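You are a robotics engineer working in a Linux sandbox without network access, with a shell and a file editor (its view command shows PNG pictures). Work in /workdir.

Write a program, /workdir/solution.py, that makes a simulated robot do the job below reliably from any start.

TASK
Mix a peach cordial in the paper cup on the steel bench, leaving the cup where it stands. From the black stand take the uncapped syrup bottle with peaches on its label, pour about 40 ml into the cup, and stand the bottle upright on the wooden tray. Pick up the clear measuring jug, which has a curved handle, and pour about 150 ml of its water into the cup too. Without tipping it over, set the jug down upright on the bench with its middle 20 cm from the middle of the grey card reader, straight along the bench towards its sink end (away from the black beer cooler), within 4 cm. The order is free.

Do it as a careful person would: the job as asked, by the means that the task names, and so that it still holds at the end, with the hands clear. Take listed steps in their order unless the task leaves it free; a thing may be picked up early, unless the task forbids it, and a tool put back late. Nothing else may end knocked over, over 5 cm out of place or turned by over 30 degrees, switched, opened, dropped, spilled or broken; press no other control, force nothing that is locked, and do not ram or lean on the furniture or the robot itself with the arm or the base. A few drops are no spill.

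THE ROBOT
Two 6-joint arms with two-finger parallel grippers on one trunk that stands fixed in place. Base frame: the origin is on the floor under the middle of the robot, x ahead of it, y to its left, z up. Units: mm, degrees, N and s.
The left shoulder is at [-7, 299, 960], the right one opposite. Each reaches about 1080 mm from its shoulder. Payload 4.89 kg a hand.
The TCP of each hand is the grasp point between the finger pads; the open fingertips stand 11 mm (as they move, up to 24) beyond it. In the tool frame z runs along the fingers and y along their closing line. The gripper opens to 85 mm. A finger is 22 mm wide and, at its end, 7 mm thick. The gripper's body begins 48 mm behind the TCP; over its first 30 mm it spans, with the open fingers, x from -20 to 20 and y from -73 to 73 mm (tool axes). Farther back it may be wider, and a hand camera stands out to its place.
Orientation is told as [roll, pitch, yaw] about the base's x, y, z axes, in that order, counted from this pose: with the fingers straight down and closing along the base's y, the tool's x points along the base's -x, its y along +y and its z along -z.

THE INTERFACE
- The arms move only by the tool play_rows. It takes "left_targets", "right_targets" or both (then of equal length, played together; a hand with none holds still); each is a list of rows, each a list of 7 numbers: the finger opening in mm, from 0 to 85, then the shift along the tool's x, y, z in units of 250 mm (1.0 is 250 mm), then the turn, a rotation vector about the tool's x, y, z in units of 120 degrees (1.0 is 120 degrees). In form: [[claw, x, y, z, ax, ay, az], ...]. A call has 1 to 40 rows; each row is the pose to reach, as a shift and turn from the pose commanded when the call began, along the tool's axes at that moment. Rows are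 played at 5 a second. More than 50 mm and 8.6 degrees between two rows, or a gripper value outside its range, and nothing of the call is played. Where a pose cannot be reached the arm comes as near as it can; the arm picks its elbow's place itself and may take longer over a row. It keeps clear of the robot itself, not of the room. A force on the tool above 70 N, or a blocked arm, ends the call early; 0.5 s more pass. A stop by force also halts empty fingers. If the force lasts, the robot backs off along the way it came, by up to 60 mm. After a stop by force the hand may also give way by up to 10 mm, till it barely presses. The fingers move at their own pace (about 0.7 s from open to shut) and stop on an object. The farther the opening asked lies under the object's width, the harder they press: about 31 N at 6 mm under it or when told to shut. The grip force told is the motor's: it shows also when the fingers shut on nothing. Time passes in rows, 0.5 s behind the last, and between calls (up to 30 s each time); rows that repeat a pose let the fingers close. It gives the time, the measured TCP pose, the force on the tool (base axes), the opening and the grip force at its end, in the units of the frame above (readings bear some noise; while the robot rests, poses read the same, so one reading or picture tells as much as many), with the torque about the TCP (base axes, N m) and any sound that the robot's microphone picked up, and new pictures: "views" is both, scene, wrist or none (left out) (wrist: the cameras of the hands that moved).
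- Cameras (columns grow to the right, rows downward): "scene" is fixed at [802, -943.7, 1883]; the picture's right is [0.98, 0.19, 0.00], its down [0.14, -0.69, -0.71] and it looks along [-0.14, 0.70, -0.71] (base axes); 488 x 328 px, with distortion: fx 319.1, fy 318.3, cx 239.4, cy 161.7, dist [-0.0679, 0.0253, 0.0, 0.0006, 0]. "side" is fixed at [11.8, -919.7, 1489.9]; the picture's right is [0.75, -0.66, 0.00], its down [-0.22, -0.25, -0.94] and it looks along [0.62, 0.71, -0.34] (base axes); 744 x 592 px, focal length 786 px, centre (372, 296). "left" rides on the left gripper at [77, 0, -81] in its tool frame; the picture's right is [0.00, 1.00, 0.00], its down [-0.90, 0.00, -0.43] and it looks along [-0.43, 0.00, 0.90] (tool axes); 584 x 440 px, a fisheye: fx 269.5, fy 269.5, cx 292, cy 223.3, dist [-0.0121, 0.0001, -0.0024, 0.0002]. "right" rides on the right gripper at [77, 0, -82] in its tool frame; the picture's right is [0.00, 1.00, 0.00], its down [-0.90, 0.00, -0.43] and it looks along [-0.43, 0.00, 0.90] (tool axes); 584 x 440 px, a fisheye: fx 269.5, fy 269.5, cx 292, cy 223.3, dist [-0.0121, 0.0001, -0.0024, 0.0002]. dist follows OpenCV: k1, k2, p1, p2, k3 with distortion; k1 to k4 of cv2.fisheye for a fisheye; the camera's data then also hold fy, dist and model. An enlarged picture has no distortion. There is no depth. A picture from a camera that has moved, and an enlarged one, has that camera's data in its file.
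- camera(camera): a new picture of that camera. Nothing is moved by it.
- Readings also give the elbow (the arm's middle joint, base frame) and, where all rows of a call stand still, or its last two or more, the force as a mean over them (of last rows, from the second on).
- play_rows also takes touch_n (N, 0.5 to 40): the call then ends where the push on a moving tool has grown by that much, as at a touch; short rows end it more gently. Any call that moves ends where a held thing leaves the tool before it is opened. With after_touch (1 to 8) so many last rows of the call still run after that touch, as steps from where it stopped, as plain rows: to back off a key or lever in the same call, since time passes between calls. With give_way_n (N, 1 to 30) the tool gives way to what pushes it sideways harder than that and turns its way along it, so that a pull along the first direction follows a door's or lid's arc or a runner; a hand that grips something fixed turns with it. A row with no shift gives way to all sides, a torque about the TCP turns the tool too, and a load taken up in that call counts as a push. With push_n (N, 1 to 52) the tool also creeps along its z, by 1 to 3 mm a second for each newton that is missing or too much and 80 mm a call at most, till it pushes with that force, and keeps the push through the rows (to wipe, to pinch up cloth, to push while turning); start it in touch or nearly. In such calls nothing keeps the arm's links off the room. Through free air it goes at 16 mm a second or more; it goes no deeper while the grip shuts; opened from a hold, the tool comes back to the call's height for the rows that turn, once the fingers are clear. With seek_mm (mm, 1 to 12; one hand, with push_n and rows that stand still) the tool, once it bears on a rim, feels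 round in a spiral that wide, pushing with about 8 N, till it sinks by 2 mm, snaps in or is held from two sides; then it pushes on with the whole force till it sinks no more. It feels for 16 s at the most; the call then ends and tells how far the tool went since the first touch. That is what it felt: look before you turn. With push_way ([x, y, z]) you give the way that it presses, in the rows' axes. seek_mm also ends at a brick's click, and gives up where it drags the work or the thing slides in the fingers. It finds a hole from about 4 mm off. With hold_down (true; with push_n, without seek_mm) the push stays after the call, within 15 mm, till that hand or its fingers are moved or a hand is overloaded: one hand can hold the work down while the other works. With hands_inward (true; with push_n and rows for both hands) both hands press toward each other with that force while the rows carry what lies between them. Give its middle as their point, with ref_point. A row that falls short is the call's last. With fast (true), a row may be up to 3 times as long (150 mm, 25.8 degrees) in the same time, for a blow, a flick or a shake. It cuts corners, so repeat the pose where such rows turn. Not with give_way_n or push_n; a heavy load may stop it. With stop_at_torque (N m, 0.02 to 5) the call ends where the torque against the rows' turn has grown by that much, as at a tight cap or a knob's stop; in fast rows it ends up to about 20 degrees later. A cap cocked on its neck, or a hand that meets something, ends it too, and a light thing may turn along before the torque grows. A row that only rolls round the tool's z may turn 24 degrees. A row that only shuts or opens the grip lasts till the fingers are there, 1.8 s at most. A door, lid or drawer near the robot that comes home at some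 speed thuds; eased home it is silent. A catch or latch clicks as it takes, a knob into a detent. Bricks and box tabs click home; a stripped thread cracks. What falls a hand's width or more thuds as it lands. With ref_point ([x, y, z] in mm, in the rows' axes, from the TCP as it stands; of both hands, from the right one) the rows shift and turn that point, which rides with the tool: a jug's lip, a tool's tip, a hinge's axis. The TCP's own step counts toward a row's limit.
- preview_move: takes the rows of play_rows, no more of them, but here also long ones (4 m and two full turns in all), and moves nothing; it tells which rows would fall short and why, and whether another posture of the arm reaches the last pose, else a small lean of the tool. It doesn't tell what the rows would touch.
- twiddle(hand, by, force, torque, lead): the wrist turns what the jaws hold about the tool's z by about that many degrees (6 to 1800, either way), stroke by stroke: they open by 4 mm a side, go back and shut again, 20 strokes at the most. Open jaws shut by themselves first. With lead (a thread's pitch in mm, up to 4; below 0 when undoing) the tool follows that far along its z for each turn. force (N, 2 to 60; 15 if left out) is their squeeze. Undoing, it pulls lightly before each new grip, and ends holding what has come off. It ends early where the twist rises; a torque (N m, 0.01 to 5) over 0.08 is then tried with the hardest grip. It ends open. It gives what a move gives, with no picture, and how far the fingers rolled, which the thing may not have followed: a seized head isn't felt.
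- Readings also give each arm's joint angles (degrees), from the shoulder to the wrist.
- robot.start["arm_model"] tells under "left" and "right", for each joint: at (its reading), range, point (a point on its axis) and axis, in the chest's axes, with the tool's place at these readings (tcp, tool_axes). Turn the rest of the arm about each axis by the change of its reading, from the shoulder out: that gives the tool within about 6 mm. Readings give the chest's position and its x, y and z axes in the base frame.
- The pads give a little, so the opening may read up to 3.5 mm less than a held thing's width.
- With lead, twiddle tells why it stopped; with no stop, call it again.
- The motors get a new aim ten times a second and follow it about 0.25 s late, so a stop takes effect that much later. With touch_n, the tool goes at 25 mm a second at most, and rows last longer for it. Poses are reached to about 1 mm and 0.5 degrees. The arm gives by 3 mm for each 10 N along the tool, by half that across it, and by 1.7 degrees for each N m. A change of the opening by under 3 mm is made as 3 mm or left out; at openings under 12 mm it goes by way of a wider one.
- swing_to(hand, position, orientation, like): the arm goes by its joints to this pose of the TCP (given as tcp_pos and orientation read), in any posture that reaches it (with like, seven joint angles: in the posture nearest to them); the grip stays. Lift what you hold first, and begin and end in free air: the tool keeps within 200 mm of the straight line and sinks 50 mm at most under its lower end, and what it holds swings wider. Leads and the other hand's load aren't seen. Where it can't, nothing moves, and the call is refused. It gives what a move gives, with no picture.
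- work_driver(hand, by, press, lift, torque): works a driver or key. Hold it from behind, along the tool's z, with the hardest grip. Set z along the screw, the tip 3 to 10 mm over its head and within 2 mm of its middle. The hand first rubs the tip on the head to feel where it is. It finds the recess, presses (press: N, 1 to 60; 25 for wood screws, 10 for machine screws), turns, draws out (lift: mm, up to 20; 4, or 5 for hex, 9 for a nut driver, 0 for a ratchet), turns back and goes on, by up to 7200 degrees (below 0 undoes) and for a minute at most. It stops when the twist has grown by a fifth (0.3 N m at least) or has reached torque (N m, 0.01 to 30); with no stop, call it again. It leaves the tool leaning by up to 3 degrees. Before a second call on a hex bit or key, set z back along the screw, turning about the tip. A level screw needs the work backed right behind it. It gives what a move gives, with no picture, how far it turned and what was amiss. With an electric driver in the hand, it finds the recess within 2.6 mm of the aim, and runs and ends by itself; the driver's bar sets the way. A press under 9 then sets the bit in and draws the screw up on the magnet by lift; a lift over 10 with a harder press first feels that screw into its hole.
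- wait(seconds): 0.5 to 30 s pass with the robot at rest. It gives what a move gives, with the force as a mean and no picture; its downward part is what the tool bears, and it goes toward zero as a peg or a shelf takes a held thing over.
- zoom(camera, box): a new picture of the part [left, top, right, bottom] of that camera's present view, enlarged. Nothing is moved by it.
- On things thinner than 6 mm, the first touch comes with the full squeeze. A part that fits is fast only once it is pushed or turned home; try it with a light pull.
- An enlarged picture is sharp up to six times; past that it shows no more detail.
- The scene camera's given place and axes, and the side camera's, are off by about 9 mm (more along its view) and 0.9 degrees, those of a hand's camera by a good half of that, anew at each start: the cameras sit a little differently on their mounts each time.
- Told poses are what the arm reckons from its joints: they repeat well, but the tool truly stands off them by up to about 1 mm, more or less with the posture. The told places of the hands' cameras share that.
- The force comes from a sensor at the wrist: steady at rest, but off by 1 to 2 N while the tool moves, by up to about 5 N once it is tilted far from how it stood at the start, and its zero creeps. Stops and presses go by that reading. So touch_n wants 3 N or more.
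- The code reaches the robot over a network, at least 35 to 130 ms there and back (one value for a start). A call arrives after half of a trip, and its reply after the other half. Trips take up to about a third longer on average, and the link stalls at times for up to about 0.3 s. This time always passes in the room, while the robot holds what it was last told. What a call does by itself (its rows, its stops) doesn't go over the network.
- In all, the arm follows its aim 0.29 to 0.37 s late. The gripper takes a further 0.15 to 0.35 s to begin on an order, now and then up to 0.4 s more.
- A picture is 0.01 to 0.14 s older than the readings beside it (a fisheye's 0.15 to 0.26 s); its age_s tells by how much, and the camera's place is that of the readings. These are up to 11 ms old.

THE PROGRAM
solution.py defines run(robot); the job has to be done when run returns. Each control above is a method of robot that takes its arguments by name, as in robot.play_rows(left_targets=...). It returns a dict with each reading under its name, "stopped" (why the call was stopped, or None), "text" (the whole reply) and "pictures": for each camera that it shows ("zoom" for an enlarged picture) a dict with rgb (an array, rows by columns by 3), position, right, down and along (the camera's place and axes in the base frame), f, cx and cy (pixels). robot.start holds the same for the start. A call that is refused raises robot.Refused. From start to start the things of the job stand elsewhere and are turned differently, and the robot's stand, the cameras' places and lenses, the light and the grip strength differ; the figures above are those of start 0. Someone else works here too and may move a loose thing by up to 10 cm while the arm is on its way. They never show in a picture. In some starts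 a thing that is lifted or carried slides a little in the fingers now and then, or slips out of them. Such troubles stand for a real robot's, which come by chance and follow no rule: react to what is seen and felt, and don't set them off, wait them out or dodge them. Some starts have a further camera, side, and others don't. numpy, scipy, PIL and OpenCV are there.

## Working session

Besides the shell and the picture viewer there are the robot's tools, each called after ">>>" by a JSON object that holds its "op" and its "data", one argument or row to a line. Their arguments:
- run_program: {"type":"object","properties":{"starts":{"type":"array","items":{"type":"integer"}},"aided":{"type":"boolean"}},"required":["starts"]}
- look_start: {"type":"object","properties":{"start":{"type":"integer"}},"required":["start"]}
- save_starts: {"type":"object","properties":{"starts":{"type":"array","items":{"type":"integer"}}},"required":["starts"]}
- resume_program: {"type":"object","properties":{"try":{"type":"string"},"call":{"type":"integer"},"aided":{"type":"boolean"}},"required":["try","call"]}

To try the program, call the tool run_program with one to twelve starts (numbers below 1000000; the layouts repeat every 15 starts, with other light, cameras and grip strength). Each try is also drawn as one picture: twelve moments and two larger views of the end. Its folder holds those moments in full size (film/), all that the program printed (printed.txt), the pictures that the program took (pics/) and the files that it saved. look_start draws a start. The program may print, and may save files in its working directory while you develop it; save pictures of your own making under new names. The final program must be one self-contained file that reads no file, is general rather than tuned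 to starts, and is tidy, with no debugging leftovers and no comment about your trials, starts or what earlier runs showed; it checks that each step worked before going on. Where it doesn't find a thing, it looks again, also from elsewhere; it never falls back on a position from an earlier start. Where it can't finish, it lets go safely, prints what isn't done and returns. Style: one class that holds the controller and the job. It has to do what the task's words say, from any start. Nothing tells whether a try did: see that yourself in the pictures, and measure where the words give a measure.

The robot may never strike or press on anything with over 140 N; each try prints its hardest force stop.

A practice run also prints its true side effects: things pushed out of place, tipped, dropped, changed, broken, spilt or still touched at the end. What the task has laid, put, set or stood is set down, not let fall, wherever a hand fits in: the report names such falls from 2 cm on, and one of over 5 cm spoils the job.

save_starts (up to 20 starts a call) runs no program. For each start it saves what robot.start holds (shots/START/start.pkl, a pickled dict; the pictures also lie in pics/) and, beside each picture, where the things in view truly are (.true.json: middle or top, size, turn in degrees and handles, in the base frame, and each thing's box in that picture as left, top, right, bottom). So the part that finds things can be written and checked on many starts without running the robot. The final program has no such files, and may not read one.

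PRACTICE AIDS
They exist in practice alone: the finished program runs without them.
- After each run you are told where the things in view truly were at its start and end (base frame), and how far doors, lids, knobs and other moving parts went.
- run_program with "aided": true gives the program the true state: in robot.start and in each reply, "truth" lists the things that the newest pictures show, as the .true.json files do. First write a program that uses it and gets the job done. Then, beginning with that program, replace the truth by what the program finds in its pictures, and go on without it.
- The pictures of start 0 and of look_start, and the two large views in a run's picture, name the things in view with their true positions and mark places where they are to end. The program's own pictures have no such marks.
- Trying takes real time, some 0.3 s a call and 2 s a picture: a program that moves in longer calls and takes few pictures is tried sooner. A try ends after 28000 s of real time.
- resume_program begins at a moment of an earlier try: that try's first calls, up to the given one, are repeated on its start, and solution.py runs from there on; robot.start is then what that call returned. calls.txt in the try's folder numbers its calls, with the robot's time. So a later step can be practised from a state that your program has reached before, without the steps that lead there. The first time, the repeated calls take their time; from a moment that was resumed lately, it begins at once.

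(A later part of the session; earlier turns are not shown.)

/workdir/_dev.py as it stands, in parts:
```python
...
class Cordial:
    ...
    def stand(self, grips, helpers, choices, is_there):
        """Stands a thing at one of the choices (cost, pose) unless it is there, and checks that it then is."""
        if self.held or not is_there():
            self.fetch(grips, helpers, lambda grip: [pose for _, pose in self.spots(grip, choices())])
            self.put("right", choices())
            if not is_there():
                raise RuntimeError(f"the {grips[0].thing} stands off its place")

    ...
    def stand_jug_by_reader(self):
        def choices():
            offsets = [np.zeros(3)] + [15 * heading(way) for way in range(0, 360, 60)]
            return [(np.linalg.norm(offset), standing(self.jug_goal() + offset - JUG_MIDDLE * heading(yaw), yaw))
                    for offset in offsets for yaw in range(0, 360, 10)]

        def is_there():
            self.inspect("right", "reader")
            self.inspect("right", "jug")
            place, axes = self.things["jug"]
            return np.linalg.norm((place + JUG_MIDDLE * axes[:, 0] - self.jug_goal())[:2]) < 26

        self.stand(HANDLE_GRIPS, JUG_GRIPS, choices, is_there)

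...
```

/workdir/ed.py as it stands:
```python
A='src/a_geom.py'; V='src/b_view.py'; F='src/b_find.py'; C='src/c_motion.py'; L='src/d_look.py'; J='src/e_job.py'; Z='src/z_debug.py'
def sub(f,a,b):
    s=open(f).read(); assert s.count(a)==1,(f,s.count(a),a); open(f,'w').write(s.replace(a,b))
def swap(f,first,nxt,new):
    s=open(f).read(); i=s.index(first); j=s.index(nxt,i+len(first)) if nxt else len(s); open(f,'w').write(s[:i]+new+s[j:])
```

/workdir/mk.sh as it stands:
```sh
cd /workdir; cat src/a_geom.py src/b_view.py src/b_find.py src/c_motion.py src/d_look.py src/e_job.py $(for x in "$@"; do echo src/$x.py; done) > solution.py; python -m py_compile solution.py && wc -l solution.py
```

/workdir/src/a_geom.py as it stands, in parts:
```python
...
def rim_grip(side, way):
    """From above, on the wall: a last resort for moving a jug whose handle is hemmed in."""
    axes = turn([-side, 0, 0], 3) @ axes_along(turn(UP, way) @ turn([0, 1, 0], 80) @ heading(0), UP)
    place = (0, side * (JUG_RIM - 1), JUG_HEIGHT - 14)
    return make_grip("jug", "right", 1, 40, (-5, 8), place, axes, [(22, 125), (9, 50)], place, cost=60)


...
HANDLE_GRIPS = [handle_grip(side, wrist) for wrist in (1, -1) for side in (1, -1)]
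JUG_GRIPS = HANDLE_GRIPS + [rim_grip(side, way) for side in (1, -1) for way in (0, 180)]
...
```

View /workdir/runs/026_start10/film.png

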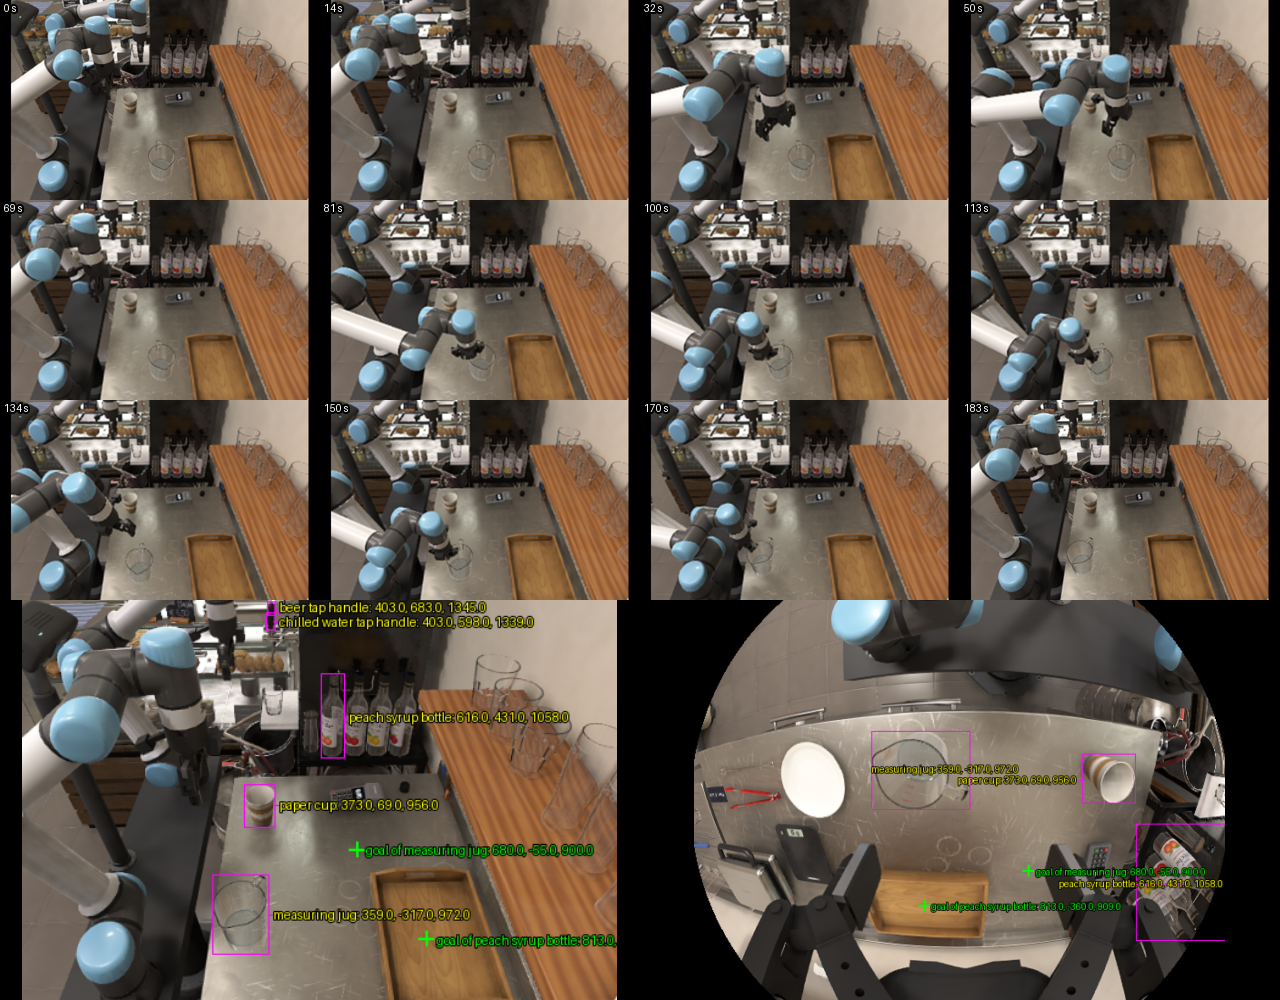

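```bash
cd /workdir && cat runs/026_start10/log.txt runs/026_start4/log.txt | cut -c1-200; ls runs/026_start10/pics | grep png | tr '\n' ' '
```

```text
[38] see cup 0.56 [375.2  69.1] 0 err [2.2 0.1] 
[38] see jug 0.40 [ 541.7 -358. ] 98 err [0.6 0.5] 0 
[38] see bottle 0.54 [615.9 435.4] 0 err [-0.1  4.4] 
[56] room [261. 288.   0.] 0.0 cpu 11
[89] MOVED jug [ 541.  -358.6  972. ] -> [ 539.8 -356.4  973. ] yaw 98.0 101.0 tilt 0 tcp dist [746, 82]
[92] picked jug right w 5.1 N 5.1
held 5.1 5.06 [0. 0. 2. 0. 0. 0.] [0. 0. 0. 0. 0. 0.]
[102] carried 4.4/-0
[109] touch [-0.1, 0.0, -3.0] z 0
[111] release right [ 442.1 -376.7  900.2] 5.1
put [ 442.1 -376.7  900. ] 80.00993097476565
[120] see jug 0.52 [ 442.2 -375.2] 83 err [ 0.9 -0.6] 0 
seen [ 442.2 -375.2  900. ] 83.16391687592704
[152] picked jug right w 5.1 N 4.7
held 5.1 4.6899999999999995 [0. 0. 2. 0. 0. 0.] [0. 0. 0. 0. 0. 0.]
[162] carried 4.2/-0
[170] touch [0.1, 0.6, -2.6] z 0
[171] release right [ 351.3 -332.4  900.5] 5.1
put [ 351.3 -332.4  900. ] 60.279286285229006
seen [ 351.7 -330.1  900. ] 63.06374995530448
[40] see jug 0.32 [ 618.4 -335. ] 93 err [0.4 0.7] -1 
[60] room [408. 237.   0.] 0.0 cpu 12
[92] MOVED jug [ 618.  -335.7  972. ] -> [ 618.5 -332.6  973. ] yaw 94.0 96.0 tilt 0 tcp dist [757, 82]
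[95] picked jug right w 5.2 N 5.7
held 5.2 5.67 [0. 0. 2. 0. 0. 0.] [0. 0. 0. 0. 0. 0.]
[109] carried 4.8/-0 4.7/-0
[116] touch [0.0, 0.1, -3.7] z 1
[118] release right [ 497.5 -337.2  900.7] 5.2
put [ 497.5 -337.2  900. ] 80.09662782518745
seen [ 497.4 -335.1  900. ] 82.85369321329838
[156] MOVED jug [ 497.2 -335.6  972. ] -> [ 496.  -332.7  973. ] yaw 83.0 86.0 tilt 0 tcp dist [715, 83]
[160] picked jug right w 5.2 N 5.8
held 5.2 5.7700000000000005 [0. 0. 2. 0. 0. 0.] [0. 0. 0. 0. 0. 0.]
[168] SLID jug [-4.  0.]
[169] IN HAND jug [3.1 1.6 3.6] tilt 0 told 0 z 30 w 5.2
[173] carried 5.0/4 5.0/4
[181] touch [1.2, 0.0, -2.6] z -3
[182] release right [ 543.  -428.   896.7] 5.2
put [ 543. -428.  900.] 39.82726416635127
seen [ 545.1 -425.6  900. ] 42.44111511407269
000_left.png 000_right.png 000_scene.png 000_side.png 006_left.png 009_left.png 013_left.png 017_left.png 022_right.png 025_right.png 029_right.png 032_right.png 038_zoom.png 043_zoom.png 048_zoom.png 052_zoom.png 059_right.png 062_right.png 063_scene.png 068_right.png 081_zoom.png 085_zoom.png 088_zoom.png 094_right.png 098_right.png 099_scene.png 104_right.png 116_zoom.png 
```

```bash
cd /workdir && python - <<'E'
from ed import *
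sub(A,"40, (-5, 8), place","40, (2, 10), place")
sub(J,"self.stand(HANDLE_GRIPS, JUG_GRIPS, choices, is_there)","self.stand(JUG_GRIPS, JUG_GRIPS, choices, is_there)")
E
python -c "import t38" ; (OMP_NUM_THREADS=1 timeout 3400 python t38.py $(seq 6 24) $(seq 50 99) > v/r0.txt 2>&1 &) ; sleep 5; (OMP_NUM_THREADS=1 timeout 3400 python t38.py $(seq 100 169) > v/r1.txt 2>&1 &) ; sleep 570; cat v/r0.txt v/r1.txt | grep -v "^    \|^==" | sort | uniq -c
```

```text
     55 Done: 50 ml of syrup and 159 ml of water.
      1 stand jug by reader: the right hand has no view of the reader
```

```bash
cd /workdir && sleep 575; cat v/r0.txt v/r1.txt | grep -v "^    \|^==" | sort | uniq -c
```

```text
     91 Done: 50 ml of syrup and 159 ml of water.
      1 Not done: stand jug by reader
      1 stand jug by reader: the right hand has no view of the reader
      9 stand jug by reader: there is no room for the jug where it should go
```

```bash
cd /workdir && sleep 575; cat v/r0.txt v/r1.txt | grep -v "^    \|^==" | sort | uniq -c
```

```text
    105 Done: 50 ml of syrup and 159 ml of water.
      2 Not done: stand jug by reader
      1 stand jug by reader: the right hand has no view of the reader
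     18 stand jug by reader: there is no room for the jug where it should go
      1 stand jug by reader: there is no way to set the jug down
```

```bash
cd /workdir && for f in v/r0.txt v/r1.txt; do uniq $f | grep -B2 -A3 "no view\|no room\|no way" | cut -c1-330; done; grep -h rows v/r0.txt v/r1.txt | awk '{print $1,$3}' | sort -n | tail -5;  grep -h rows v/r0.txt v/r1.txt | grep -o "z[0-9]*" | sort | uniq -c
```

```text
    740 rows 18 s carry17z30 | put bottle [715. 210.] 20 room 71 | carry17z30 | way 180,-90 | carry48z90 | put bottle [ 803. -414.] 20 room 47 | carry46z30 | way 290,180 | carry60z60 | put jug [ 697. -187.] 80 room 27
== 51
stand jug by reader: the right hand has no view of the reader
Done: 50 ml of syrup and 159 ml of water.
    room [410. 340.] tray [ 497. -666.] -90 reader [ 462. -175.] 78 cup [ 175. -171.] 0 jug [ 246. -670.] 86
    709 rows 18 s carry32z30 | put bottle [725. -10.] -0 room 106 | carry9z30 | way 130,-90 | carry37z120 | put bottle [ 907. -326.] 40 room 45 | carry38z30 | way 350,180 | carry38z30 | put jug [878. -39.] 140 room 44
    726 rows 16 s carry31z30 | put bottle [720. -65.] 0 room 69 | carry32z30 | way 330,90 | carry60z90 | put bottle [ 880. -468.] -20 room 48 | carry17z30 | way 20,180 | carry30z30 | put jug [835. -65.] -180 room 63
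== 139
stand jug by reader: there is no room for the jug where it should go
Not done: stand jug by reader
    room [410. 240.] tray [ 479. -650.] -92 reader [ 447. -381.] 31 cup [ 291. -101.] 0 jug [ 106. -677.] -160
    781 rows 21 s carry22z30 | put bottle [860.  70.] 0 room 132 | way 150,-90 | carry45z90 | put bottle [ 889. -410.] 30 room 49 | carry38z30 | way 0,180 | carry12z30 | put jug [545. -20.] 160 room 40
--
    803 rows 29 s carry30z30 | put bottle [860.  80.] -0 room 131 | carry43z60 | way 350,90 | carry65z90 | put bottle [ 910. -316.] 20 room 47 | carry12z30 | put jug [ 500. -100.] -100 room 62 | carry22z30 | way 10,180 | carry27z30 | put jug [698. -39.] 160 room 66
== 164
stand jug by reader: there is no way to set the jug down
Done: 50 ml of syrup and 159 ml of water.
    room [360. 190.] tray [ 497. -650.] 2 reader [492. -85.] 83 cup [ 165. -184.] 0 jug [ 142. -401.] 84
    1017 rows 250 s carry33z30 | put bottle [ 810. -115.] 0 room 86 | carry46z30 | way 350,90 | carry70z90 | put bottle [ 857. -460.] 20 room 45 | carry31z30 | way 300,180 | carry29z30 | put jug [ 450. -250.] 80 room 40 | put jug [ 495. -250.] 80 room 53 | carry28z30 | put jug [858. -99.] 140 room 47
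--
    725 rows 21 s carry15z30 | put bottle [720. 160.] 20 room 53 | carry24z30 | way 290,90 | carry78z90 | put bottle [ 929. -489.] -40 room 54 | carry37z30 | way 340,180 | carry37z30 | put jug [ 614. -310.] 110 room 47
== 166
stand jug by reader: there is no room for the jug where it should go
Not done: stand jug by reader
    room [260. 290.] tray [ 484. -722.] 87 reader [ 502. -451.] -180 cup [ 116. -274.] 0 jug [ 247. -600.] 73
    879 rows 33 s carry17z30 | put bottle [530. 210.] 0 room 78 | carry15z30 | way 290,90 | carry54z120 | put bottle [ 744. -432.] 10 room 46 | carry33z30 | way 340,180 | carry12z30 | put jug [350. 210.] 140 room 65
897 23
908 30
929 28
935 32
1017 250
     17 z120
    373 z30
      4 z60
    106 z90
```

```bash
cd /workdir && pkill -f t38.py; sh mk.sh z_debug
```

```text
1917 solution.py
```

>>> {"op": "run_program", "data": {
  "starts": [108,100,112,113,114,115,116,117,118,119,120,121],
  "aided": true
}}

```text
start 108: the program ran to its end; ended at 501 s after 314 calls; force stops 0; side effects: none; picture: runs/027_start108/film.png
truly, at the start (base frame, mm): peach syrup bottle middle [766.0, 431.0, 1058.0], turned -48.0 degrees; paper cup middle [552.0, 240.0, 956.0], turned -124.0 degrees; serving tray top [987.0, -404.0, 909.0], turned 94.0 degrees; measuring jug middle [568.0, -339.0, 972.0], turned 87.0 degrees; steel work bench top [770.0, -460.0, 900.0], turned -90.0 degrees; card reader enter key middle [604.0, -68.0, 925.0], slid to -0.0 (shut 0.0, open 2.0); card reader nine key middle [621.0, -68.0, 928.0], slid to -0.0 (shut 0.0, open 2.0); card reader six key middle [637.0, -68.0, 931.0], slid to -0.0 (shut 0.0, open 2.0); card reader zero key middle [604.0, -51.0, 925.0], slid to -0.0 (shut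 0.0, open 2.0); card reader three key middle [653.0, -68.0, 934.0], slid to -0.0 (shut 0.0, open 2.0); card reader eight key middle [621.0, -51.0, 928.0], slid to -0.0 (shut 0.0, open 2.0); card reader five key middle [637.0, -51.0, 931.0], slid to -0.0 (shut 0.0, open 2.0); card reader two key middle [653.0, -51.0, 934.0], slid to -0.0 (shut 0.0, open 2.0); card reader cancel key middle [604.0, -35.0, 925.0], slid to -0.0 (shut 0.0, open 2.0); card reader seven key middle [621.0, -35.0, 928.0], slid to -0.0 (shut 0.0, open 2.0); card reader four key middle [637.0, -35.0, 931.0], slid to -0.0 (shut 0.0, open 2.0)
truly, at the end (base frame, mm): peach syrup bottle middle [988.0, -408.0, 1067.0], turned -140.0 degrees; paper cup middle [552.0, 240.0, 956.0], turned -124.0 degrees; serving tray top [987.0, -404.0, 909.0], turned 94.0 degrees; measuring jug middle [675.0, -245.0, 972.0], turned 108.0 degrees; steel work bench top [770.0, -460.0, 900.0], turned -90.0 degrees; chilled water tap handle middle [553.0, 598.0, 1339.0], turned to 0.0 degrees (shut 0.0, open 48.0)
truly, parts that move: card reader enter key slides from 0 (shut) to 2 (open) mm: -0 at the start, -0 to -0 on the way, -0 at the end; card reader nine key slides from 0 (shut) to 2 (open) mm: -0 at the start, -0 to -0 on the way, -0 at the end; card reader six key slides from 0 (shut) to 2 (open) mm: -0 at the start, -0 to -0 on the way, -0 at the end; card reader zero key slides from 0 (shut) to 2 (open) mm: -0 at the start, -0 to -0 on the way, -0 at the end; card reader three key slides from 0 (shut) to 2 (open) mm: -0 at the start, -0 to -0 on the way, -0 at the end; card reader eight key slides from 0 (shut) to 2 (open) mm: -0 at the start, -0 to -0 on the way, -0 at the end; card reader five key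 slides from 0 (shut) to 2 (open) mm: -0 at the start, -0 to -0 on the way, -0 at the end; card reader two key slides from 0 (shut) to 2 (open) mm: -0 at the start, -0 to -0 on the way, -0 at the end
Done: 41 ml of syrup and 143 ml of water.

start 100: the program ran to its end; ended at 492 s after 305 calls; force stops 0; side effects: none; picture: runs/027_start100/film.png
truly, at the start (base frame, mm): peach syrup bottle middle [616.0, 431.0, 1058.0], turned -48.0 degrees; paper cup middle [373.0, 69.0, 956.0], turned -82.0 degrees; serving tray top [813.0, -360.0, 909.0], turned -91.0 degrees; measuring jug middle [539.0, -344.0, 972.0], turned 98.0 degrees; steel work bench top [620.0, -460.0, 900.0], turned -90.0 degrees; card reader cancel key middle [606.0, 161.0, 925.0], slid to -0.0 (shut 0.0, open 2.0); card reader zero key middle [606.0, 145.0, 925.0], slid to -0.0 (shut 0.0, open 2.0); card reader enter key middle [606.0, 128.0, 925.0], slid to -0.0 (shut 0.0, open 2.0); card reader seven key middle [623.0, 161.0, 928.0], slid to -0.0 (shut 0.0, open 2.0); card reader eight key middle [623.0, 145.0, 928.0], slid to -0.0 (shut 0.0, open 2.0); card reader nine key middle [623.0, 128.0, 928.0], slid to -0.0 (shut 0.0, open 2.0); card reader four key middle [639.0, 161.0, 931.0], slid to -0.0 (shut 0.0, open 2.0); card reader five key middle [639.0, 145.0, 931.0], slid to -0.0 (shut 0.0, open 2.0); card reader six key middle [639.0, 128.0, 931.0], slid to -0.0 (shut 0.0, open 2.0); card reader one key middle [655.0, 161.0, 934.0], slid to -0.0 (shut 0.0, open 2.0); card reader two key middle [655.0, 145.0, 934.0], slid to -0.0 (shut 0.0, open 2.0)
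truly, at the end (base frame, mm): peach syrup bottle middle [837.0, -363.0, 1067.0], turned -118.0 degrees; paper cup middle [373.0, 69.0, 956.0], turned -82.0 degrees; serving tray top [813.0, -360.0, 909.0], turned -91.0 degrees; measuring jug middle [674.0, -47.0, 972.0], turned 130.0 degrees; steel work bench top [620.0, -460.0, 900.0], turned -90.0 degrees; chilled water tap handle middle [403.0, 598.0, 1339.0], turned to 0.0 degrees (shut 0.0, open 48.0); beer tap handle middle [403.0, 683.0, 1345.0], turned to 0.0 degrees (shut 0.0, open 48.0)
truly, parts that move: card reader cancel key slides from 0 (shut) to 2 (open) mm: -0 at the start, -0 to -0 on the way, -0 at the end; card reader zero key slides from 0 (shut) to 2 (open) mm: -0 at the start, -0 to -0 on the way, -0 at the end; card reader enter key slides from 0 (shut) to 2 (open) mm: -0 at the start, -0 to -0 on the way, -0 at the end; card reader seven key slides from 0 (shut) to 2 (open) mm: -0 at the start, -0 to -0 on the way, -0 at the end; card reader eight key slides from 0 (shut) to 2 (open) mm: -0 at the start, -0 to -0 on the way, -0 at the end; card reader nine key slides from 0 (shut) to 2 (open) mm: -0 at the start, -0 to -0 on the way, -0 at the end; card reader four key slides from 0 (shut) to 2 (open) mm: -0 at the start, -0 to -0 on the way, -0 at the end; card reader five key slides from 0 (shut) to 2 (open) mm: -0 at the start, -0 to -0 on the way, -0 at the end
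Done: 42 ml of syrup and 148 ml of water.

start 112: the program ran to its end; ended at 502 s after 300 calls; force stops 0; side effects: none; picture: runs/027_start112/film.png
truly, at the start (base frame, mm): peach syrup bottle middle [766.0, 331.0, 1058.0], turned -48.0 degrees; paper cup middle [531.0, 121.0, 956.0], turned -44.0 degrees; serving tray top [960.0, -525.0, 909.0], turned -90.0 degrees; measuring jug middle [590.0, -496.0, 972.0], turned -174.0 degrees; steel work bench top [770.0, -560.0, 900.0], turned -90.0 degrees
truly, at the end (base frame, mm): peach syrup bottle middle [965.0, -528.0, 1067.0], turned -149.0 degrees; paper cup middle [531.0, 121.0, 956.0], turned -44.0 degrees; serving tray top [960.0, -525.0, 909.0], turned -90.0 degrees; measuring jug middle [820.0, -188.0, 972.0], turned -180.0 degrees; steel work bench top [770.0, -560.0, 900.0], turned -90.0 degrees; chilled water tap handle middle [553.0, 498.0, 1339.0], turned to 0.0 degrees (shut 0.0, open 48.0); water flow lever middle [585.0, 463.0, 1274.0], turned to 80.0 degrees (shut 0.0, open 90.0); beer tap handle middle [553.0, 583.0, 1345.0], turned to 0.0 degrees (shut 0.0, open 48.0)
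truly, parts that move: chilled water tap handle turns from 0 (shut) to 48 (open) degrees: 0 at the start, 0 to 0 on the way, 0 at the end; water flow lever turns from 0 (shut) to 90 (open) degrees: 80 at the start, 80 to 80 on the way, 80 at the end; beer tap handle turns from 0 (shut) to 48 (open) degrees: 0 at the start, 0 to 0 on the way, 0 at the end; card reader cancel key slides from 0 (shut) to 2 (open) mm: -0 at the start, -0 to -0 on the way, -0 at the end; card reader zero key slides from 0 (shut) to 2 (open) mm: -0 at the start, -0 to -0 on the way, -0 at the end; card reader seven key slides from 0 (shut) to 2 (open) mm: -0 at the start, -0 to -0 on the way, -0 at the end; card reader enter key slides from 0 (shut) to 2 (open) mm: -0 at the start, -0 to -0 on the way, -0 at the end; beer flow lever turns from 0 (shut) to 90 (open) degrees: 80 at the start, 80 to 80 on the way, 80 at the end
Done: 36 ml of syrup and 146 ml of water.

start 113: the program ran to its end; ended at 542 s after 325 calls; force stops 0; side effects: none; picture: runs/027_start113/film.png
truly, at the start (base frame, mm): peach syrup bottle middle [716.0, 381.0, 1058.0], turned -48.0 degrees; paper cup middle [433.0, -50.0, 956.0], turned -25.0 degrees; serving tray top [925.0, -469.0, 909.0], turned 87.0 degrees; measuring jug middle [603.0, -462.0, 972.0], turned 95.0 degrees; steel work bench top [720.0, -510.0, 900.0], turned -90.0 degrees; card reader enter key middle [531.0, 155.0, 925.0], slid to -0.0 (shut 0.0, open 2.0); card reader zero key middle [531.0, 171.0, 925.0], slid to -0.0 (shut 0.0, open 2.0); card reader cancel key middle [531.0, 188.0, 925.0], slid to -0.0 (shut 0.0, open 2.0); card reader nine key middle [548.0, 155.0, 928.0], slid to -0.0 (shut 0.0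, open 2.0); card reader eight key middle [548.0, 171.0, 928.0], slid to -0.0 (shut 0.0, open 2.0); card reader seven key middle [548.0, 188.0, 928.0], slid to -0.0 (shut 0.0, open 2.0); card reader six key middle [564.0, 155.0, 931.0], slid to -0.0 (shut 0.0, open 2.0); card reader five key middle [564.0, 171.0, 931.0], slid to -0.0 (shut 0.0, open 2.0); card reader four key middle [564.0, 188.0, 931.0], slid to -0.0 (shut 0.0, open 2.0); card reader three key middle [580.0, 155.0, 934.0], slid to -0.0 (shut 0.0, open 2.0); card reader two key middle [580.0, 171.0, 934.0], slid to -0.0 (shut 0.0, open 2.0)
truly, at the end (base frame, mm): peach syrup bottle middle [929.0, -470.0, 1067.0], turned -115.0 degrees; paper cup middle [433.0, -50.0, 956.0], turned -25.0 degrees; serving tray top [925.0, -469.0, 909.0], turned 87.0 degrees; measuring jug middle [606.0, -27.0, 972.0], turned 83.0 degrees; steel work bench top [720.0, -510.0, 900.0], turned -90.0 degrees; water flow lever middle [535.0, 513.0, 1274.0], turned to 80.0 degrees (shut 0.0, open 90.0); chilled water tap handle middle [503.0, 548.0, 1339.0], turned to 0.0 degrees (shut 0.0, open 48.0); beer tap handle middle [503.0, 633.0, 1345.0], turned to 0.0 degrees (shut 0.0, open 48.0)
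truly, parts that move: card reader enter key slides from 0 (shut) to 2 (open) mm: -0 at the start, -0 to -0 on the way, -0 at the end; card reader zero key slides from 0 (shut) to 2 (open) mm: -0 at the start, -0 to -0 on the way, -0 at the end; card reader cancel key slides from 0 (shut) to 2 (open) mm: -0 at the start, -0 to -0 on the way, -0 at the end; card reader nine key slides from 0 (shut) to 2 (open) mm: -0 at the start, -0 to -0 on the way, -0 at the end; card reader eight key slides from 0 (shut) to 2 (open) mm: -0 at the start, -0 to -0 on the way, -0 at the end; card reader seven key slides from 0 (shut) to 2 (open) mm: -0 at the start, -0 to -0 on the way, -0 at the end; card reader six key slides from 0 (shut) to 2 (open) mm: -0 at the start, -0 to -0 on the way, -0 at the end; card reader five key slides from 0 (shut) to 2 (open) mm: -0 at the start, -0 to -0 on the way, -0 at the end
[90] IN HAND bottle [  0.3   0.1 -19.1] tilt 0 told 0 z 29 w 29.2
[301] MOVED bottle [ 922. -475. 1069.] -> [ 929. -470. 1067.] yaw -115.0 -115.0 tilt 0 tcp dist [990, 14]
Done: 37 ml of syrup and 145 ml of water.

start 114: the program ran to its end; ended at 564 s after 350 calls; force stops 0; side effects: none; picture: runs/027_start114/film.png
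truly, at the start (base frame, mm): peach syrup bottle middle [766.0, 381.0, 1058.0], turned -48.0 degrees; paper cup middle [568.0, 183.0, 956.0], turned 113.0 degrees; serving tray top [934.0, -456.0, 909.0], turned -11.0 degrees; measuring jug middle [624.0, -335.0, 972.0], turned -83.0 degrees; steel work bench top [770.0, -510.0, 900.0], turned -90.0 degrees; card reader enter key middle [667.0, 30.0, 925.0], slid to -0.0 (shut 0.0, open 2.0)
truly, at the end (base frame, mm): peach syrup bottle middle [939.0, -460.0, 1067.0], turned -129.0 degrees; paper cup middle [568.0, 183.0, 956.0], turned 113.0 degrees; serving tray top [934.0, -456.0, 909.0], turned -11.0 degrees; measuring jug middle [740.0, -159.0, 972.0], turned -63.0 degrees; steel work bench top [770.0, -510.0, 900.0], turned -90.0 degrees; chilled water tap handle middle [553.0, 548.0, 1339.0], turned to 0.0 degrees (shut 0.0, open 48.0)
truly, parts that move: card reader enter key slides from 0 (shut) to 2 (open) mm: -0 at the start, -0 to -0 on the way, -0 at the end; chilled water tap handle turns from 0 (shut) to 48 (open) degrees: 0 at the start, 0 to 0 on the way, 0 at the end; water flow lever turns from 0 (shut) to 90 (open) degrees: 80 at the start, 80 to 80 on the way, 80 at the end; card reader cancel key slides from 0 (shut) to 2 (open) mm: -0 at the start, -0 to -0 on the way, -0 at the end; card reader zero key slides from 0 (shut) to 2 (open) mm: -0 at the start, -0 to -0 on the way, -0 at the end; card reader seven key slides from 0 (shut) to 2 (open) mm: -0 at the start, -0 to -0 on the way, -0 at the end; card reader eight key slides from 0 (shut) to 2 (open) mm: -0 at the start, -0 to -0 on the way, -0 at the end; card reader nine key slides from 0 (shut) to 2 (open) mm: -0 at the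 start, -0 to -0 on the way, -0 at the end
Done: 41 ml of syrup and 150 ml of water.

start 115: the program ran to its end; ended at 570 s after 327 calls; force stops 0; side effects: none; picture: runs/027_start115/film.png
truly, at the start (base frame, mm): peach syrup bottle middle [616.0, 431.0, 1058.0], turned -48.0 degrees; paper cup middle [373.0, 69.0, 956.0], turned -82.0 degrees; serving tray top [813.0, -360.0, 909.0], turned -91.0 degrees; measuring jug middle [539.0, -344.0, 972.0], turned 98.0 degrees; steel work bench top [620.0, -460.0, 900.0], turned -90.0 degrees; syrup bottle cap middle [701.0, 432.0, 1206.0], turned -28.0 degrees; card reader cancel key middle [606.0, 161.0, 925.0], slid to -0.0 (shut 0.0, open 2.0); card reader zero key middle [606.0, 145.0, 925.0], slid to -0.0 (shut 0.0, open 2.0); tall beer glass middle [538.0, 451.0, 979.0], turned 75.0 degrees; card reader enter key middle [606.0, 128.0, 925.0], slid to -0.0 (shut 0.0, open 2.0); card reader seven key middle [623.0, 161.0, 928.0], slid to -0.0 (shut 0.0, open 2.0); card reader eight key middle [623.0, 145.0, 928.0], slid to -0.0 (shut 0.0, open 2.0); card reader nine key middle [623.0, 128.0, 928.0], slid to -0.0 (shut 0.0, open 2.0); card reader five key middle [639.0, 145.0, 931.0], slid to -0.0 (shut 0.0, open 2.0); card reader six key middle [639.0, 128.0, 931.0], slid to -0.0 (shut 0.0, open 2.0); syrup bottle cap middle [786.0, 429.0, 1206.0], turned -40.0 degrees
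truly, at the end (base frame, mm): peach syrup bottle middle [840.0, -364.0, 1067.0], turned -125.0 degrees; paper cup middle [373.0, 69.0, 956.0], turned -82.0 degrees; serving tray top [813.0, -360.0, 909.0], turned -91.0 degrees; measuring jug middle [675.0, -50.0, 972.0], turned 130.0 degrees; steel work bench top [620.0, -460.0, 900.0], turned -90.0 degrees; chilled water tap handle middle [403.0, 598.0, 1339.0], turned to 0.0 degrees (shut 0.0, open 48.0); beer tap handle middle [403.0, 683.0, 1345.0], turned to 0.0 degrees (shut 0.0, open 48.0)
truly, parts that move: card reader cancel key slides from 0 (shut) to 2 (open) mm: -0 at the start, -0 to -0 on the way, -0 at the end; card reader zero key slides from 0 (shut) to 2 (open) mm: -0 at the start, -0 to -0 on the way, -0 at the end; card reader enter key slides from 0 (shut) to 2 (open) mm: -0 at the start, -0 to -0 on the way, -0 at the end; card reader seven key slides from 0 (shut) to 2 (open) mm: -0 at the start, -0 to -0 on the way, -0 at the end; card reader eight key slides from 0 (shut) to 2 (open) mm: -0 at the start, -0 to -0 on the way, -0 at the end; card reader nine key slides from 0 (shut) to 2 (open) mm: -0 at the start, -0 to -0 on the way, -0 at the end; card reader five key slides from 0 (shut) to 2 (open) mm: -0 at the start, -0 to -0 on the way, -0 at the end; card reader six key slides from 0 (shut) to 2 (open) mm: -0 at the start, -0 to -0 on the way, -0 at the end
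[175] IN HAND bottle [ -3.2   0.2 -26. ] tilt 0 told 0 z 30 w 76.0
add syrup: the bottle has slipped in the right hand
[395] IN HAND jug [  4.5  -2.6 -18.3] tilt 13 told 0 z 31 w 14.8
Done: 41 ml of syrup and 147 ml of water.

start 116: the program ran to its end; ended at 536 s after 345 calls; force stops 0; side effects: none; picture: runs/027_start116/film.png
truly, at the start (base frame, mm): peach syrup bottle middle [766.0, 381.0, 1058.0], turned -48.0 degrees; paper cup middle [616.0, 80.0, 956.0], turned 104.0 degrees; serving tray top [960.0, -475.0, 909.0], turned -90.0 degrees; measuring jug middle [564.0, -470.0, 972.0], turned 5.0 degrees; steel work bench top [770.0, -510.0, 900.0], turned -90.0 degrees
truly, at the end (base frame, mm): peach syrup bottle middle [961.0, -477.0, 1067.0], turned -96.0 degrees; paper cup middle [616.0, 80.0, 956.0], turned 104.0 degrees; serving tray top [960.0, -475.0, 909.0], turned -90.0 degrees; measuring jug middle [628.0, -434.0, 972.0], turned -72.0 degrees; steel work bench top [770.0, -510.0, 900.0], turned -90.0 degrees; chilled water tap handle middle [553.0, 548.0, 1339.0], turned to 0.0 degrees (shut 0.0, open 48.0); water flow lever middle [586.0, 513.0, 1274.0], turned to 80.0 degrees (shut 0.0, open 90.0)
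truly, parts that move: chilled water tap handle turns from 0 (shut) to 48 (open) degrees: 0 at the start, 0 to 0 on the way, 0 at the end; water flow lever turns from 0 (shut) to 90 (open) degrees: 80 at the start, 80 to 80 on the way, 80 at the end; card reader enter key slides from 0 (shut) to 2 (open) mm: -0 at the start, -0 to -0 on the way, -0 at the end; card reader zero key slides from 0 (shut) to 2 (open) mm: -0 at the start, -0 to -0 on the way, -0 at the end; card reader nine key slides from 0 (shut) to 2 (open) mm: -0 at the start, -0 to -0 on the way, -0 at the end; card reader cancel key slides from 0 (shut) to 2 (open) mm: -0 at the start, -0 to -0 on the way, -0 at the end; card reader seven key slides from 0 (shut) to 2 (open) mm: -0 at the start, -0 to -0 on the way, -0 at the end; card reader eight key slides from 0 (shut) to 2 (open) mm: -0 at the start, -0 to -0 on the way, -0 at the end
stand jug by reader: the right arm fell short
Done: 41 ml of syrup and 149 ml of water.

start 117: the program ran to its end; ended at 480 s after 298 calls; force stops 0; side effects: none; picture: runs/027_start117/film.png
truly, at the start (base frame, mm): peach syrup bottle middle [766.0, 331.0, 1058.0], turned -48.0 degrees; paper cup middle [724.0, 96.0, 956.0], turned -51.0 degrees; serving tray top [884.0, -513.0, 909.0], turned 90.0 degrees; measuring jug middle [516.0, -382.0, 972.0], turned 7.0 degrees; steel work bench top [770.0, -560.0, 900.0], turned -90.0 degrees; card reader cancel key middle [517.0, -41.0, 925.0], slid to -0.0 (shut 0.0, open 2.0); card reader seven key middle [534.0, -41.0, 928.0], slid to -0.0 (shut 0.0, open 2.0); card reader zero key middle [517.0, -58.0, 925.0], slid to -0.0 (shut 0.0, open 2.0); card reader four key middle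 [550.0, -41.0, 931.0], slid to -0.0 (shut 0.0, open 2.0); card reader eight key middle [534.0, -58.0, 928.0], slid to -0.0 (shut 0.0, open 2.0); card reader enter key middle [517.0, -74.0, 925.0], slid to -0.0 (shut 0.0, open 2.0); card reader five key middle [550.0, -58.0, 931.0], slid to -0.0 (shut 0.0, open 2.0); card reader one key middle [566.0, -41.0, 934.0], slid to -0.0 (shut 0.0, open 2.0); card reader nine key middle [534.0, -74.0, 928.0], slid to -0.0 (shut 0.0, open 2.0); card reader two key middle [566.0, -58.0, 934.0], slid to -0.0 (shut 0.0, open 2.0); card reader six key middle [550.0, -74.0, 931.0], slid to -0.0 (shut 0.0, open 2.0)
truly, at the end (base frame, mm): peach syrup bottle middle [887.0, -516.0, 1067.0], turned -139.0 degrees; paper cup middle [724.0, 96.0, 956.0], turned -51.0 degrees; serving tray top [884.0, -513.0, 909.0], turned 90.0 degrees; measuring jug middle [594.0, -263.0, 972.0], turned -50.0 degrees; steel work bench top [770.0, -560.0, 900.0], turned -90.0 degrees; chilled water tap handle middle [553.0, 498.0, 1339.0], turned to 0.0 degrees (shut 0.0, open 48.0); water flow lever middle [585.0, 463.0, 1274.0], turned to 80.0 degrees (shut 0.0, open 90.0); beer tap handle middle [553.0, 583.0, 1345.0], turned to 0.0 degrees (shut 0.0, open 48.0)
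truly, parts that move: card reader cancel key slides from 0 (shut) to 2 (open) mm: -0 at the start, -0 to -0 on the way, -0 at the end; card reader seven key slides from 0 (shut) to 2 (open) mm: -0 at the start, -0 to -0 on the way, -0 at the end; card reader zero key slides from 0 (shut) to 2 (open) mm: -0 at the start, -0 to -0 on the way, -0 at the end; card reader four key slides from 0 (shut) to 2 (open) mm: -0 at the start, -0 to -0 on the way, -0 at the end; card reader eight key slides from 0 (shut) to 2 (open) mm: -0 at the start, -0 to -0 on the way, -0 at the end; card reader enter key slides from 0 (shut) to 2 (open) mm: -0 at the start, -0 to -0 on the way, -0 at the end; card reader five key slides from 0 (shut) to 2 (open) mm: -0 at the start, -0 to -0 on the way, -0 at the end; card reader one key slides from 0 (shut) to 2 (open) mm: -0 at the start, -0 to -0 on the way, -0 at the end
Done: 40 ml of syrup and 147 ml of water.

start 118: the program ran to its end; ended at 656 s after 385 calls; force stops 0; side effects: none; picture: runs/027_start118/film.png
truly, at the start (base frame, mm): peach syrup bottle middle [766.0, 431.0, 1058.0], turned -48.0 degrees; paper cup middle [595.0, 246.0, 956.0], turned 157.0 degrees; serving tray top [926.0, -366.0, 909.0], turned 96.0 degrees; measuring jug middle [642.0, -260.0, 972.0], turned -89.0 degrees; steel work bench top [770.0, -460.0, 900.0], turned -90.0 degrees
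truly, at the end (base frame, mm): peach syrup bottle middle [928.0, -372.0, 1067.0], turned -150.0 degrees; paper cup middle [595.0, 246.0, 956.0], turned 157.0 degrees; serving tray top [926.0, -366.0, 909.0], turned 96.0 degrees; measuring jug middle [761.0, -36.0, 972.0], turned 131.0 degrees; steel work bench top [770.0, -460.0, 900.0], turned -90.0 degrees; water flow lever middle [585.0, 563.0, 1274.0], turned to 80.0 degrees (shut 0.0, open 90.0); chilled water tap handle middle [553.0, 598.0, 1339.0], turned to 0.0 degrees (shut 0.0, open 48.0)
truly, parts that move: water flow lever turns from 0 (shut) to 90 (open) degrees: 80 at the start, 80 to 80 on the way, 80 at the end; chilled water tap handle turns from 0 (shut) to 48 (open) degrees: 0 at the start, 0 to 0 on the way, 0 at the end; card reader cancel key slides from 0 (shut) to 2 (open) mm: -0 at the start, -0 to -0 on the way, -0 at the end; card reader seven key slides from 0 (shut) to 2 (open) mm: -0 at the start, -0 to -0 on the way, -0 at the end; card reader zero key slides from 0 (shut) to 2 (open) mm: -0 at the start, -0 to -0 on the way, -0 at the end; card reader four key slides from 0 (shut) to 2 (open) mm: -0 at the start, -0 to -0 on the way, -0 at the end; card reader eight key slides from 0 (shut) to 2 (open) mm: -0 at the start, -0 to -0 on the way, -0 at the end; card reader enter key slides from 0 (shut) to 2 (open) mm: -0 at the start, -0 to -0 on the way, -0 at the end
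add water: there is no way to pour from the jug
Done: 39 ml of syrup and 143 ml of water.

start 119: the program ran to its end; ended at 532 s after 328 calls; force stops 0; side effects: none; picture: runs/027_start119/film.png
truly, at the start (base frame, mm): peach syrup bottle middle [716.0, 431.0, 1058.0], turned -48.0 degrees; paper cup middle [461.0, 98.0, 956.0], turned 91.0 degrees; serving tray top [910.0, -425.0, 909.0], turned -90.0 degrees; measuring jug middle [550.0, -214.0, 972.0], turned 173.0 degrees; steel work bench top [720.0, -460.0, 900.0], turned -90.0 degrees; chilled water tap handle middle [503.0, 598.0, 1339.0], turned to 0.0 degrees (shut 0.0, open 48.0); water flow lever middle [535.0, 563.0, 1274.0], turned to 80.0 degrees (shut 0.0, open 90.0); beer tap handle middle [503.0, 683.0, 1345.0], turned to 0.0 degrees (shut 0.0, open 48.0); faceted tumbler middle [496.0, 601.0, 1021.0], turned -80.0 degrees; paper towel middle [519.0, 638.0, 971.0], its own corners [[446.0, 775.0, 973.0], [446.0, 519.0, 947.0], [592.0, 512.0, 950.0], [592.0, 775.0, 974.0]], 96% lying open; wooden sign holder middle [254.0, 932.0, 1228.0], turned -30.0 degrees; ham sandwich sign middle [256.0, 938.0, 1289.0], turned -30.0 degrees; tall beer glass middle [638.0, 451.0, 979.0], turned 75.0 degrees; glass vase middle [675.0, 577.0, 1559.0], turned -90.0 degrees; syrup bottle cap middle [801.0, 432.0, 1206.0], turned -28.0 degrees; card reader enter key middle [412.0, -99.0, 925.0], slid to -0.0 (shut 0.0, open 2.0)
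truly, at the end (base frame, mm): peach syrup bottle middle [915.0, -423.0, 1067.0], turned -163.0 degrees; paper cup middle [461.0, 98.0, 956.0], turned 91.0 degrees; serving tray top [910.0, -425.0, 909.0], turned -90.0 degrees; measuring jug middle [481.0, -279.0, 972.0], turned 170.0 degrees; steel work bench top [720.0, -460.0, 900.0], turned -90.0 degrees; water flow lever middle [535.0, 563.0, 1274.0], turned to 80.0 degrees (shut 0.0, open 90.0); chilled water tap handle middle [503.0, 598.0, 1339.0], turned to 0.0 degrees (shut 0.0, open 48.0); card reader enter key middle [412.0, -99.0, 925.0], slid to -0.0 (shut 0.0, open 2.0); card reader nine key middle [429.0, -99.0, 928.0], slid to -0.0 (shut 0.0, open 2.0)
truly, parts that move: chilled water tap handle turns from 0 (shut) to 48 (open) degrees: 0 at the start, 0 to 0 on the way, 0 at the end; water flow lever turns from 0 (shut) to 90 (open) degrees: 80 at the start, 80 to 80 on the way, 80 at the end; beer tap handle turns from 0 (shut) to 48 (open) degrees: 0 at the start, 0 to 0 on the way, 0 at the end; card reader enter key slides from 0 (shut) to 2 (open) mm: -0 at the start, -0 to -0 on the way, -0 at the end; card reader nine key slides from 0 (shut) to 2 (open) mm: -0 at the start, -0 to -0 on the way, -0 at the end; card reader six key slides from 0 (shut) to 2 (open) mm: -0 at the start, -0 to -0 on the way, -0 at the end; card reader three key slides from 0 (shut) to 2 (open) mm: -0 at the start, -0 to -0 on the way, -0 at the end; card reader zero key slides from 0 (shut) to 2 (open) mm: -0 at the start, -0 to -0 on the way, -0 at the end
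Done: 42 ml of syrup and 148 ml of water.

start 120: the program ran to its end; ended at 528 s after 313 calls; force stops 0; side effects: none; picture: runs/027_start120/film.png
truly, at the start (base frame, mm): peach syrup bottle middle [766.0, 381.0, 1058.0], turned -48.0 degrees; paper cup middle [699.0, 121.0, 956.0], turned 103.0 degrees; serving tray top [960.0, -475.0, 909.0], turned -90.0 degrees; measuring jug middle [590.0, -212.0, 972.0], turned 4.0 degrees; steel work bench top [770.0, -510.0, 900.0], turned -90.0 degrees; chilled water tap handle middle [553.0, 548.0, 1339.0], turned to 0.0 degrees (shut 0.0, open 48.0); beer tap handle middle [553.0, 633.0, 1345.0], turned to 0.0 degrees (shut 0.0, open 48.0); beer flow lever middle [585.0, 598.0, 1274.0], turned to 80.0 degrees (shut 0.0, open 90.0); water flow lever middle [585.0, 513.0, 1274.0], turned to 80.0 degrees (shut 0.0, open 90.0); ham sandwich sign middle [306.0, 888.0, 1289.0], turned -30.0 degrees; wooden sign holder middle [304.0, 882.0, 1228.0], turned -30.0 degrees; faceted tumbler middle [546.0, 551.0, 1021.0], turned -80.0 degrees; paper towel middle [569.0, 588.0, 971.0], its own corners [[496.0, 725.0, 973.0], [496.0, 469.0, 947.0], [642.0, 462.0, 950.0], [642.0, 725.0, 974.0]], 96% lying open; pan bagna sign middle [159.0, 897.0, 1271.0], turned -20.0 degrees; wooden sign holder middle [157.0, 893.0, 1228.0], turned -20.0 degrees; glass vase middle [725.0, 527.0, 1559.0], turned -90.0 degrees
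truly, at the end (base frame, mm): peach syrup bottle middle [960.0, -476.0, 1067.0], turned -148.0 degrees; paper cup middle [699.0, 121.0, 956.0], turned 103.0 degrees; serving tray top [960.0, -475.0, 909.0], turned -90.0 degrees; measuring jug middle [700.0, -291.0, 972.0], turned -49.0 degrees; steel work bench top [770.0, -510.0, 900.0], turned -90.0 degrees; chilled water tap handle middle [553.0, 548.0, 1339.0], turned to 0.0 degrees (shut 0.0, open 48.0); water flow lever middle [585.0, 513.0, 1274.0], turned to 80.0 degrees (shut 0.0, open 90.0)
truly, parts that move: chilled water tap handle turns from 0 (shut) to 48 (open) degrees: 0 at the start, 0 to 0 on the way, 0 at the end; beer tap handle turns from 0 (shut) to 48 (open) degrees: 0 at the start, 0 to 0 on the way, 0 at the end; beer flow lever turns from 0 (shut) to 90 (open) degrees: 80 at the start, 80 to 80 on the way, 80 at the end; water flow lever turns from 0 (shut) to 90 (open) degrees: 80 at the start, 80 to 80 on the way, 80 at the end; card reader cancel key slides from 0 (shut) to 2 (open) mm: -0 at the start, -0 to -0 on the way, -0 at the end; card reader enter key slides from 0 (shut) to 2 (open) mm: -0 at the start, -0 to -0 on the way, -0 at the end; card reader zero key slides from 0 (shut) to 2 (open) mm: -0 at the start, -0 to -0 on the way, -0 at the end; card reader nine key slides from 0 (shut) to 2 (open) mm: -0 at the start, -0 to -0 on the way, -0 at the end
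Done: 40 ml of syrup and 145 ml of water.

start 121: the program ran to its end; ended at 497 s after 308 calls; force stops 0; side effects: none; picture: runs/027_start121/film.png
truly, at the start (base frame, mm): peach syrup bottle middle [766.0, 381.0, 1058.0], turned -48.0 degrees; paper cup middle [690.0, 108.0, 956.0], turned 79.0 degrees; serving tray top [926.0, -500.0, 909.0], turned 0.0 degrees; measuring jug middle [516.0, -424.0, 972.0], turned 18.0 degrees; steel work bench top [770.0, -510.0, 900.0], turned -90.0 degrees; card reader cancel key middle [508.0, -46.0, 925.0], slid to -0.0 (shut 0.0, open 2.0); card reader seven key middle [525.0, -46.0, 928.0], slid to -0.0 (shut 0.0, open 2.0); card reader zero key middle [508.0, -63.0, 925.0], slid to -0.0 (shut 0.0, open 2.0); card reader four key middle [541.0, -46.0, 931.0], slid to -0.0 (shut 0.0, open 2.0); card reader eight key middle [525.0, -63.0, 928.0], slid to -0.0 (shut 0.0, open 2.0); card reader one key middle [557.0, -46.0, 934.0], slid to -0.0 (shut 0.0, open 2.0); card reader enter key middle [508.0, -79.0, 925.0], slid to -0.0 (shut 0.0, open 2.0); card reader five key middle [541.0, -63.0, 931.0], slid to -0.0 (shut 0.0, open 2.0); card reader nine key middle [525.0, -79.0, 928.0], slid to -0.0 (shut 0.0, open 2.0); card reader two key middle [557.0, -63.0, 934.0], slid to -0.0 (shut 0.0, open 2.0); card reader six key middle [541.0, -79.0, 931.0], slid to -0.0 (shut 0.0, open 2.0)
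truly, at the end (base frame, mm): peach syrup bottle middle [933.0, -503.0, 1067.0], turned -128.0 degrees; paper cup middle [690.0, 108.0, 956.0], turned 79.0 degrees; serving tray top [926.0, -500.0, 909.0], turned 0.0 degrees; measuring jug middle [583.0, -269.0, 972.0], turned -51.0 degrees; steel work bench top [770.0, -510.0, 900.0], turned -90.0 degrees; chilled water tap handle middle [553.0, 548.0, 1339.0], turned to 0.0 degrees (shut 0.0, open 48.0)
truly, parts that move: card reader cancel key slides from 0 (shut) to 2 (open) mm: -0 at the start, -0 to -0 on the way, -0 at the end; card reader seven key slides from 0 (shut) to 2 (open) mm: -0 at the start, -0 to -0 on the way, -0 at the end; card reader zero key slides from 0 (shut) to 2 (open) mm: -0 at the start, -0 to -0 on the way, -0 at the end; card reader four key slides from 0 (shut) to 2 (open) mm: -0 at the start, -0 to -0 on the way, -0 at the end; card reader eight key slides from 0 (shut) to 2 (open) mm: -0 at the start, -0 to -0 on the way, -0 at the end; card reader one key slides from 0 (shut) to 2 (open) mm: -0 at the start, -0 to -0 on the way, -0 at the end; card reader enter key slides from 0 (shut) to 2 (open) mm: -0 at the start, -0 to -0 on the way, -0 at the end; card reader five key slides from 0 (shut) to 2 (open) mm: -0 at the start, -0 to -0 on the way, -0 at the end
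Done: 39 ml of syrup and 148 ml of water.
```

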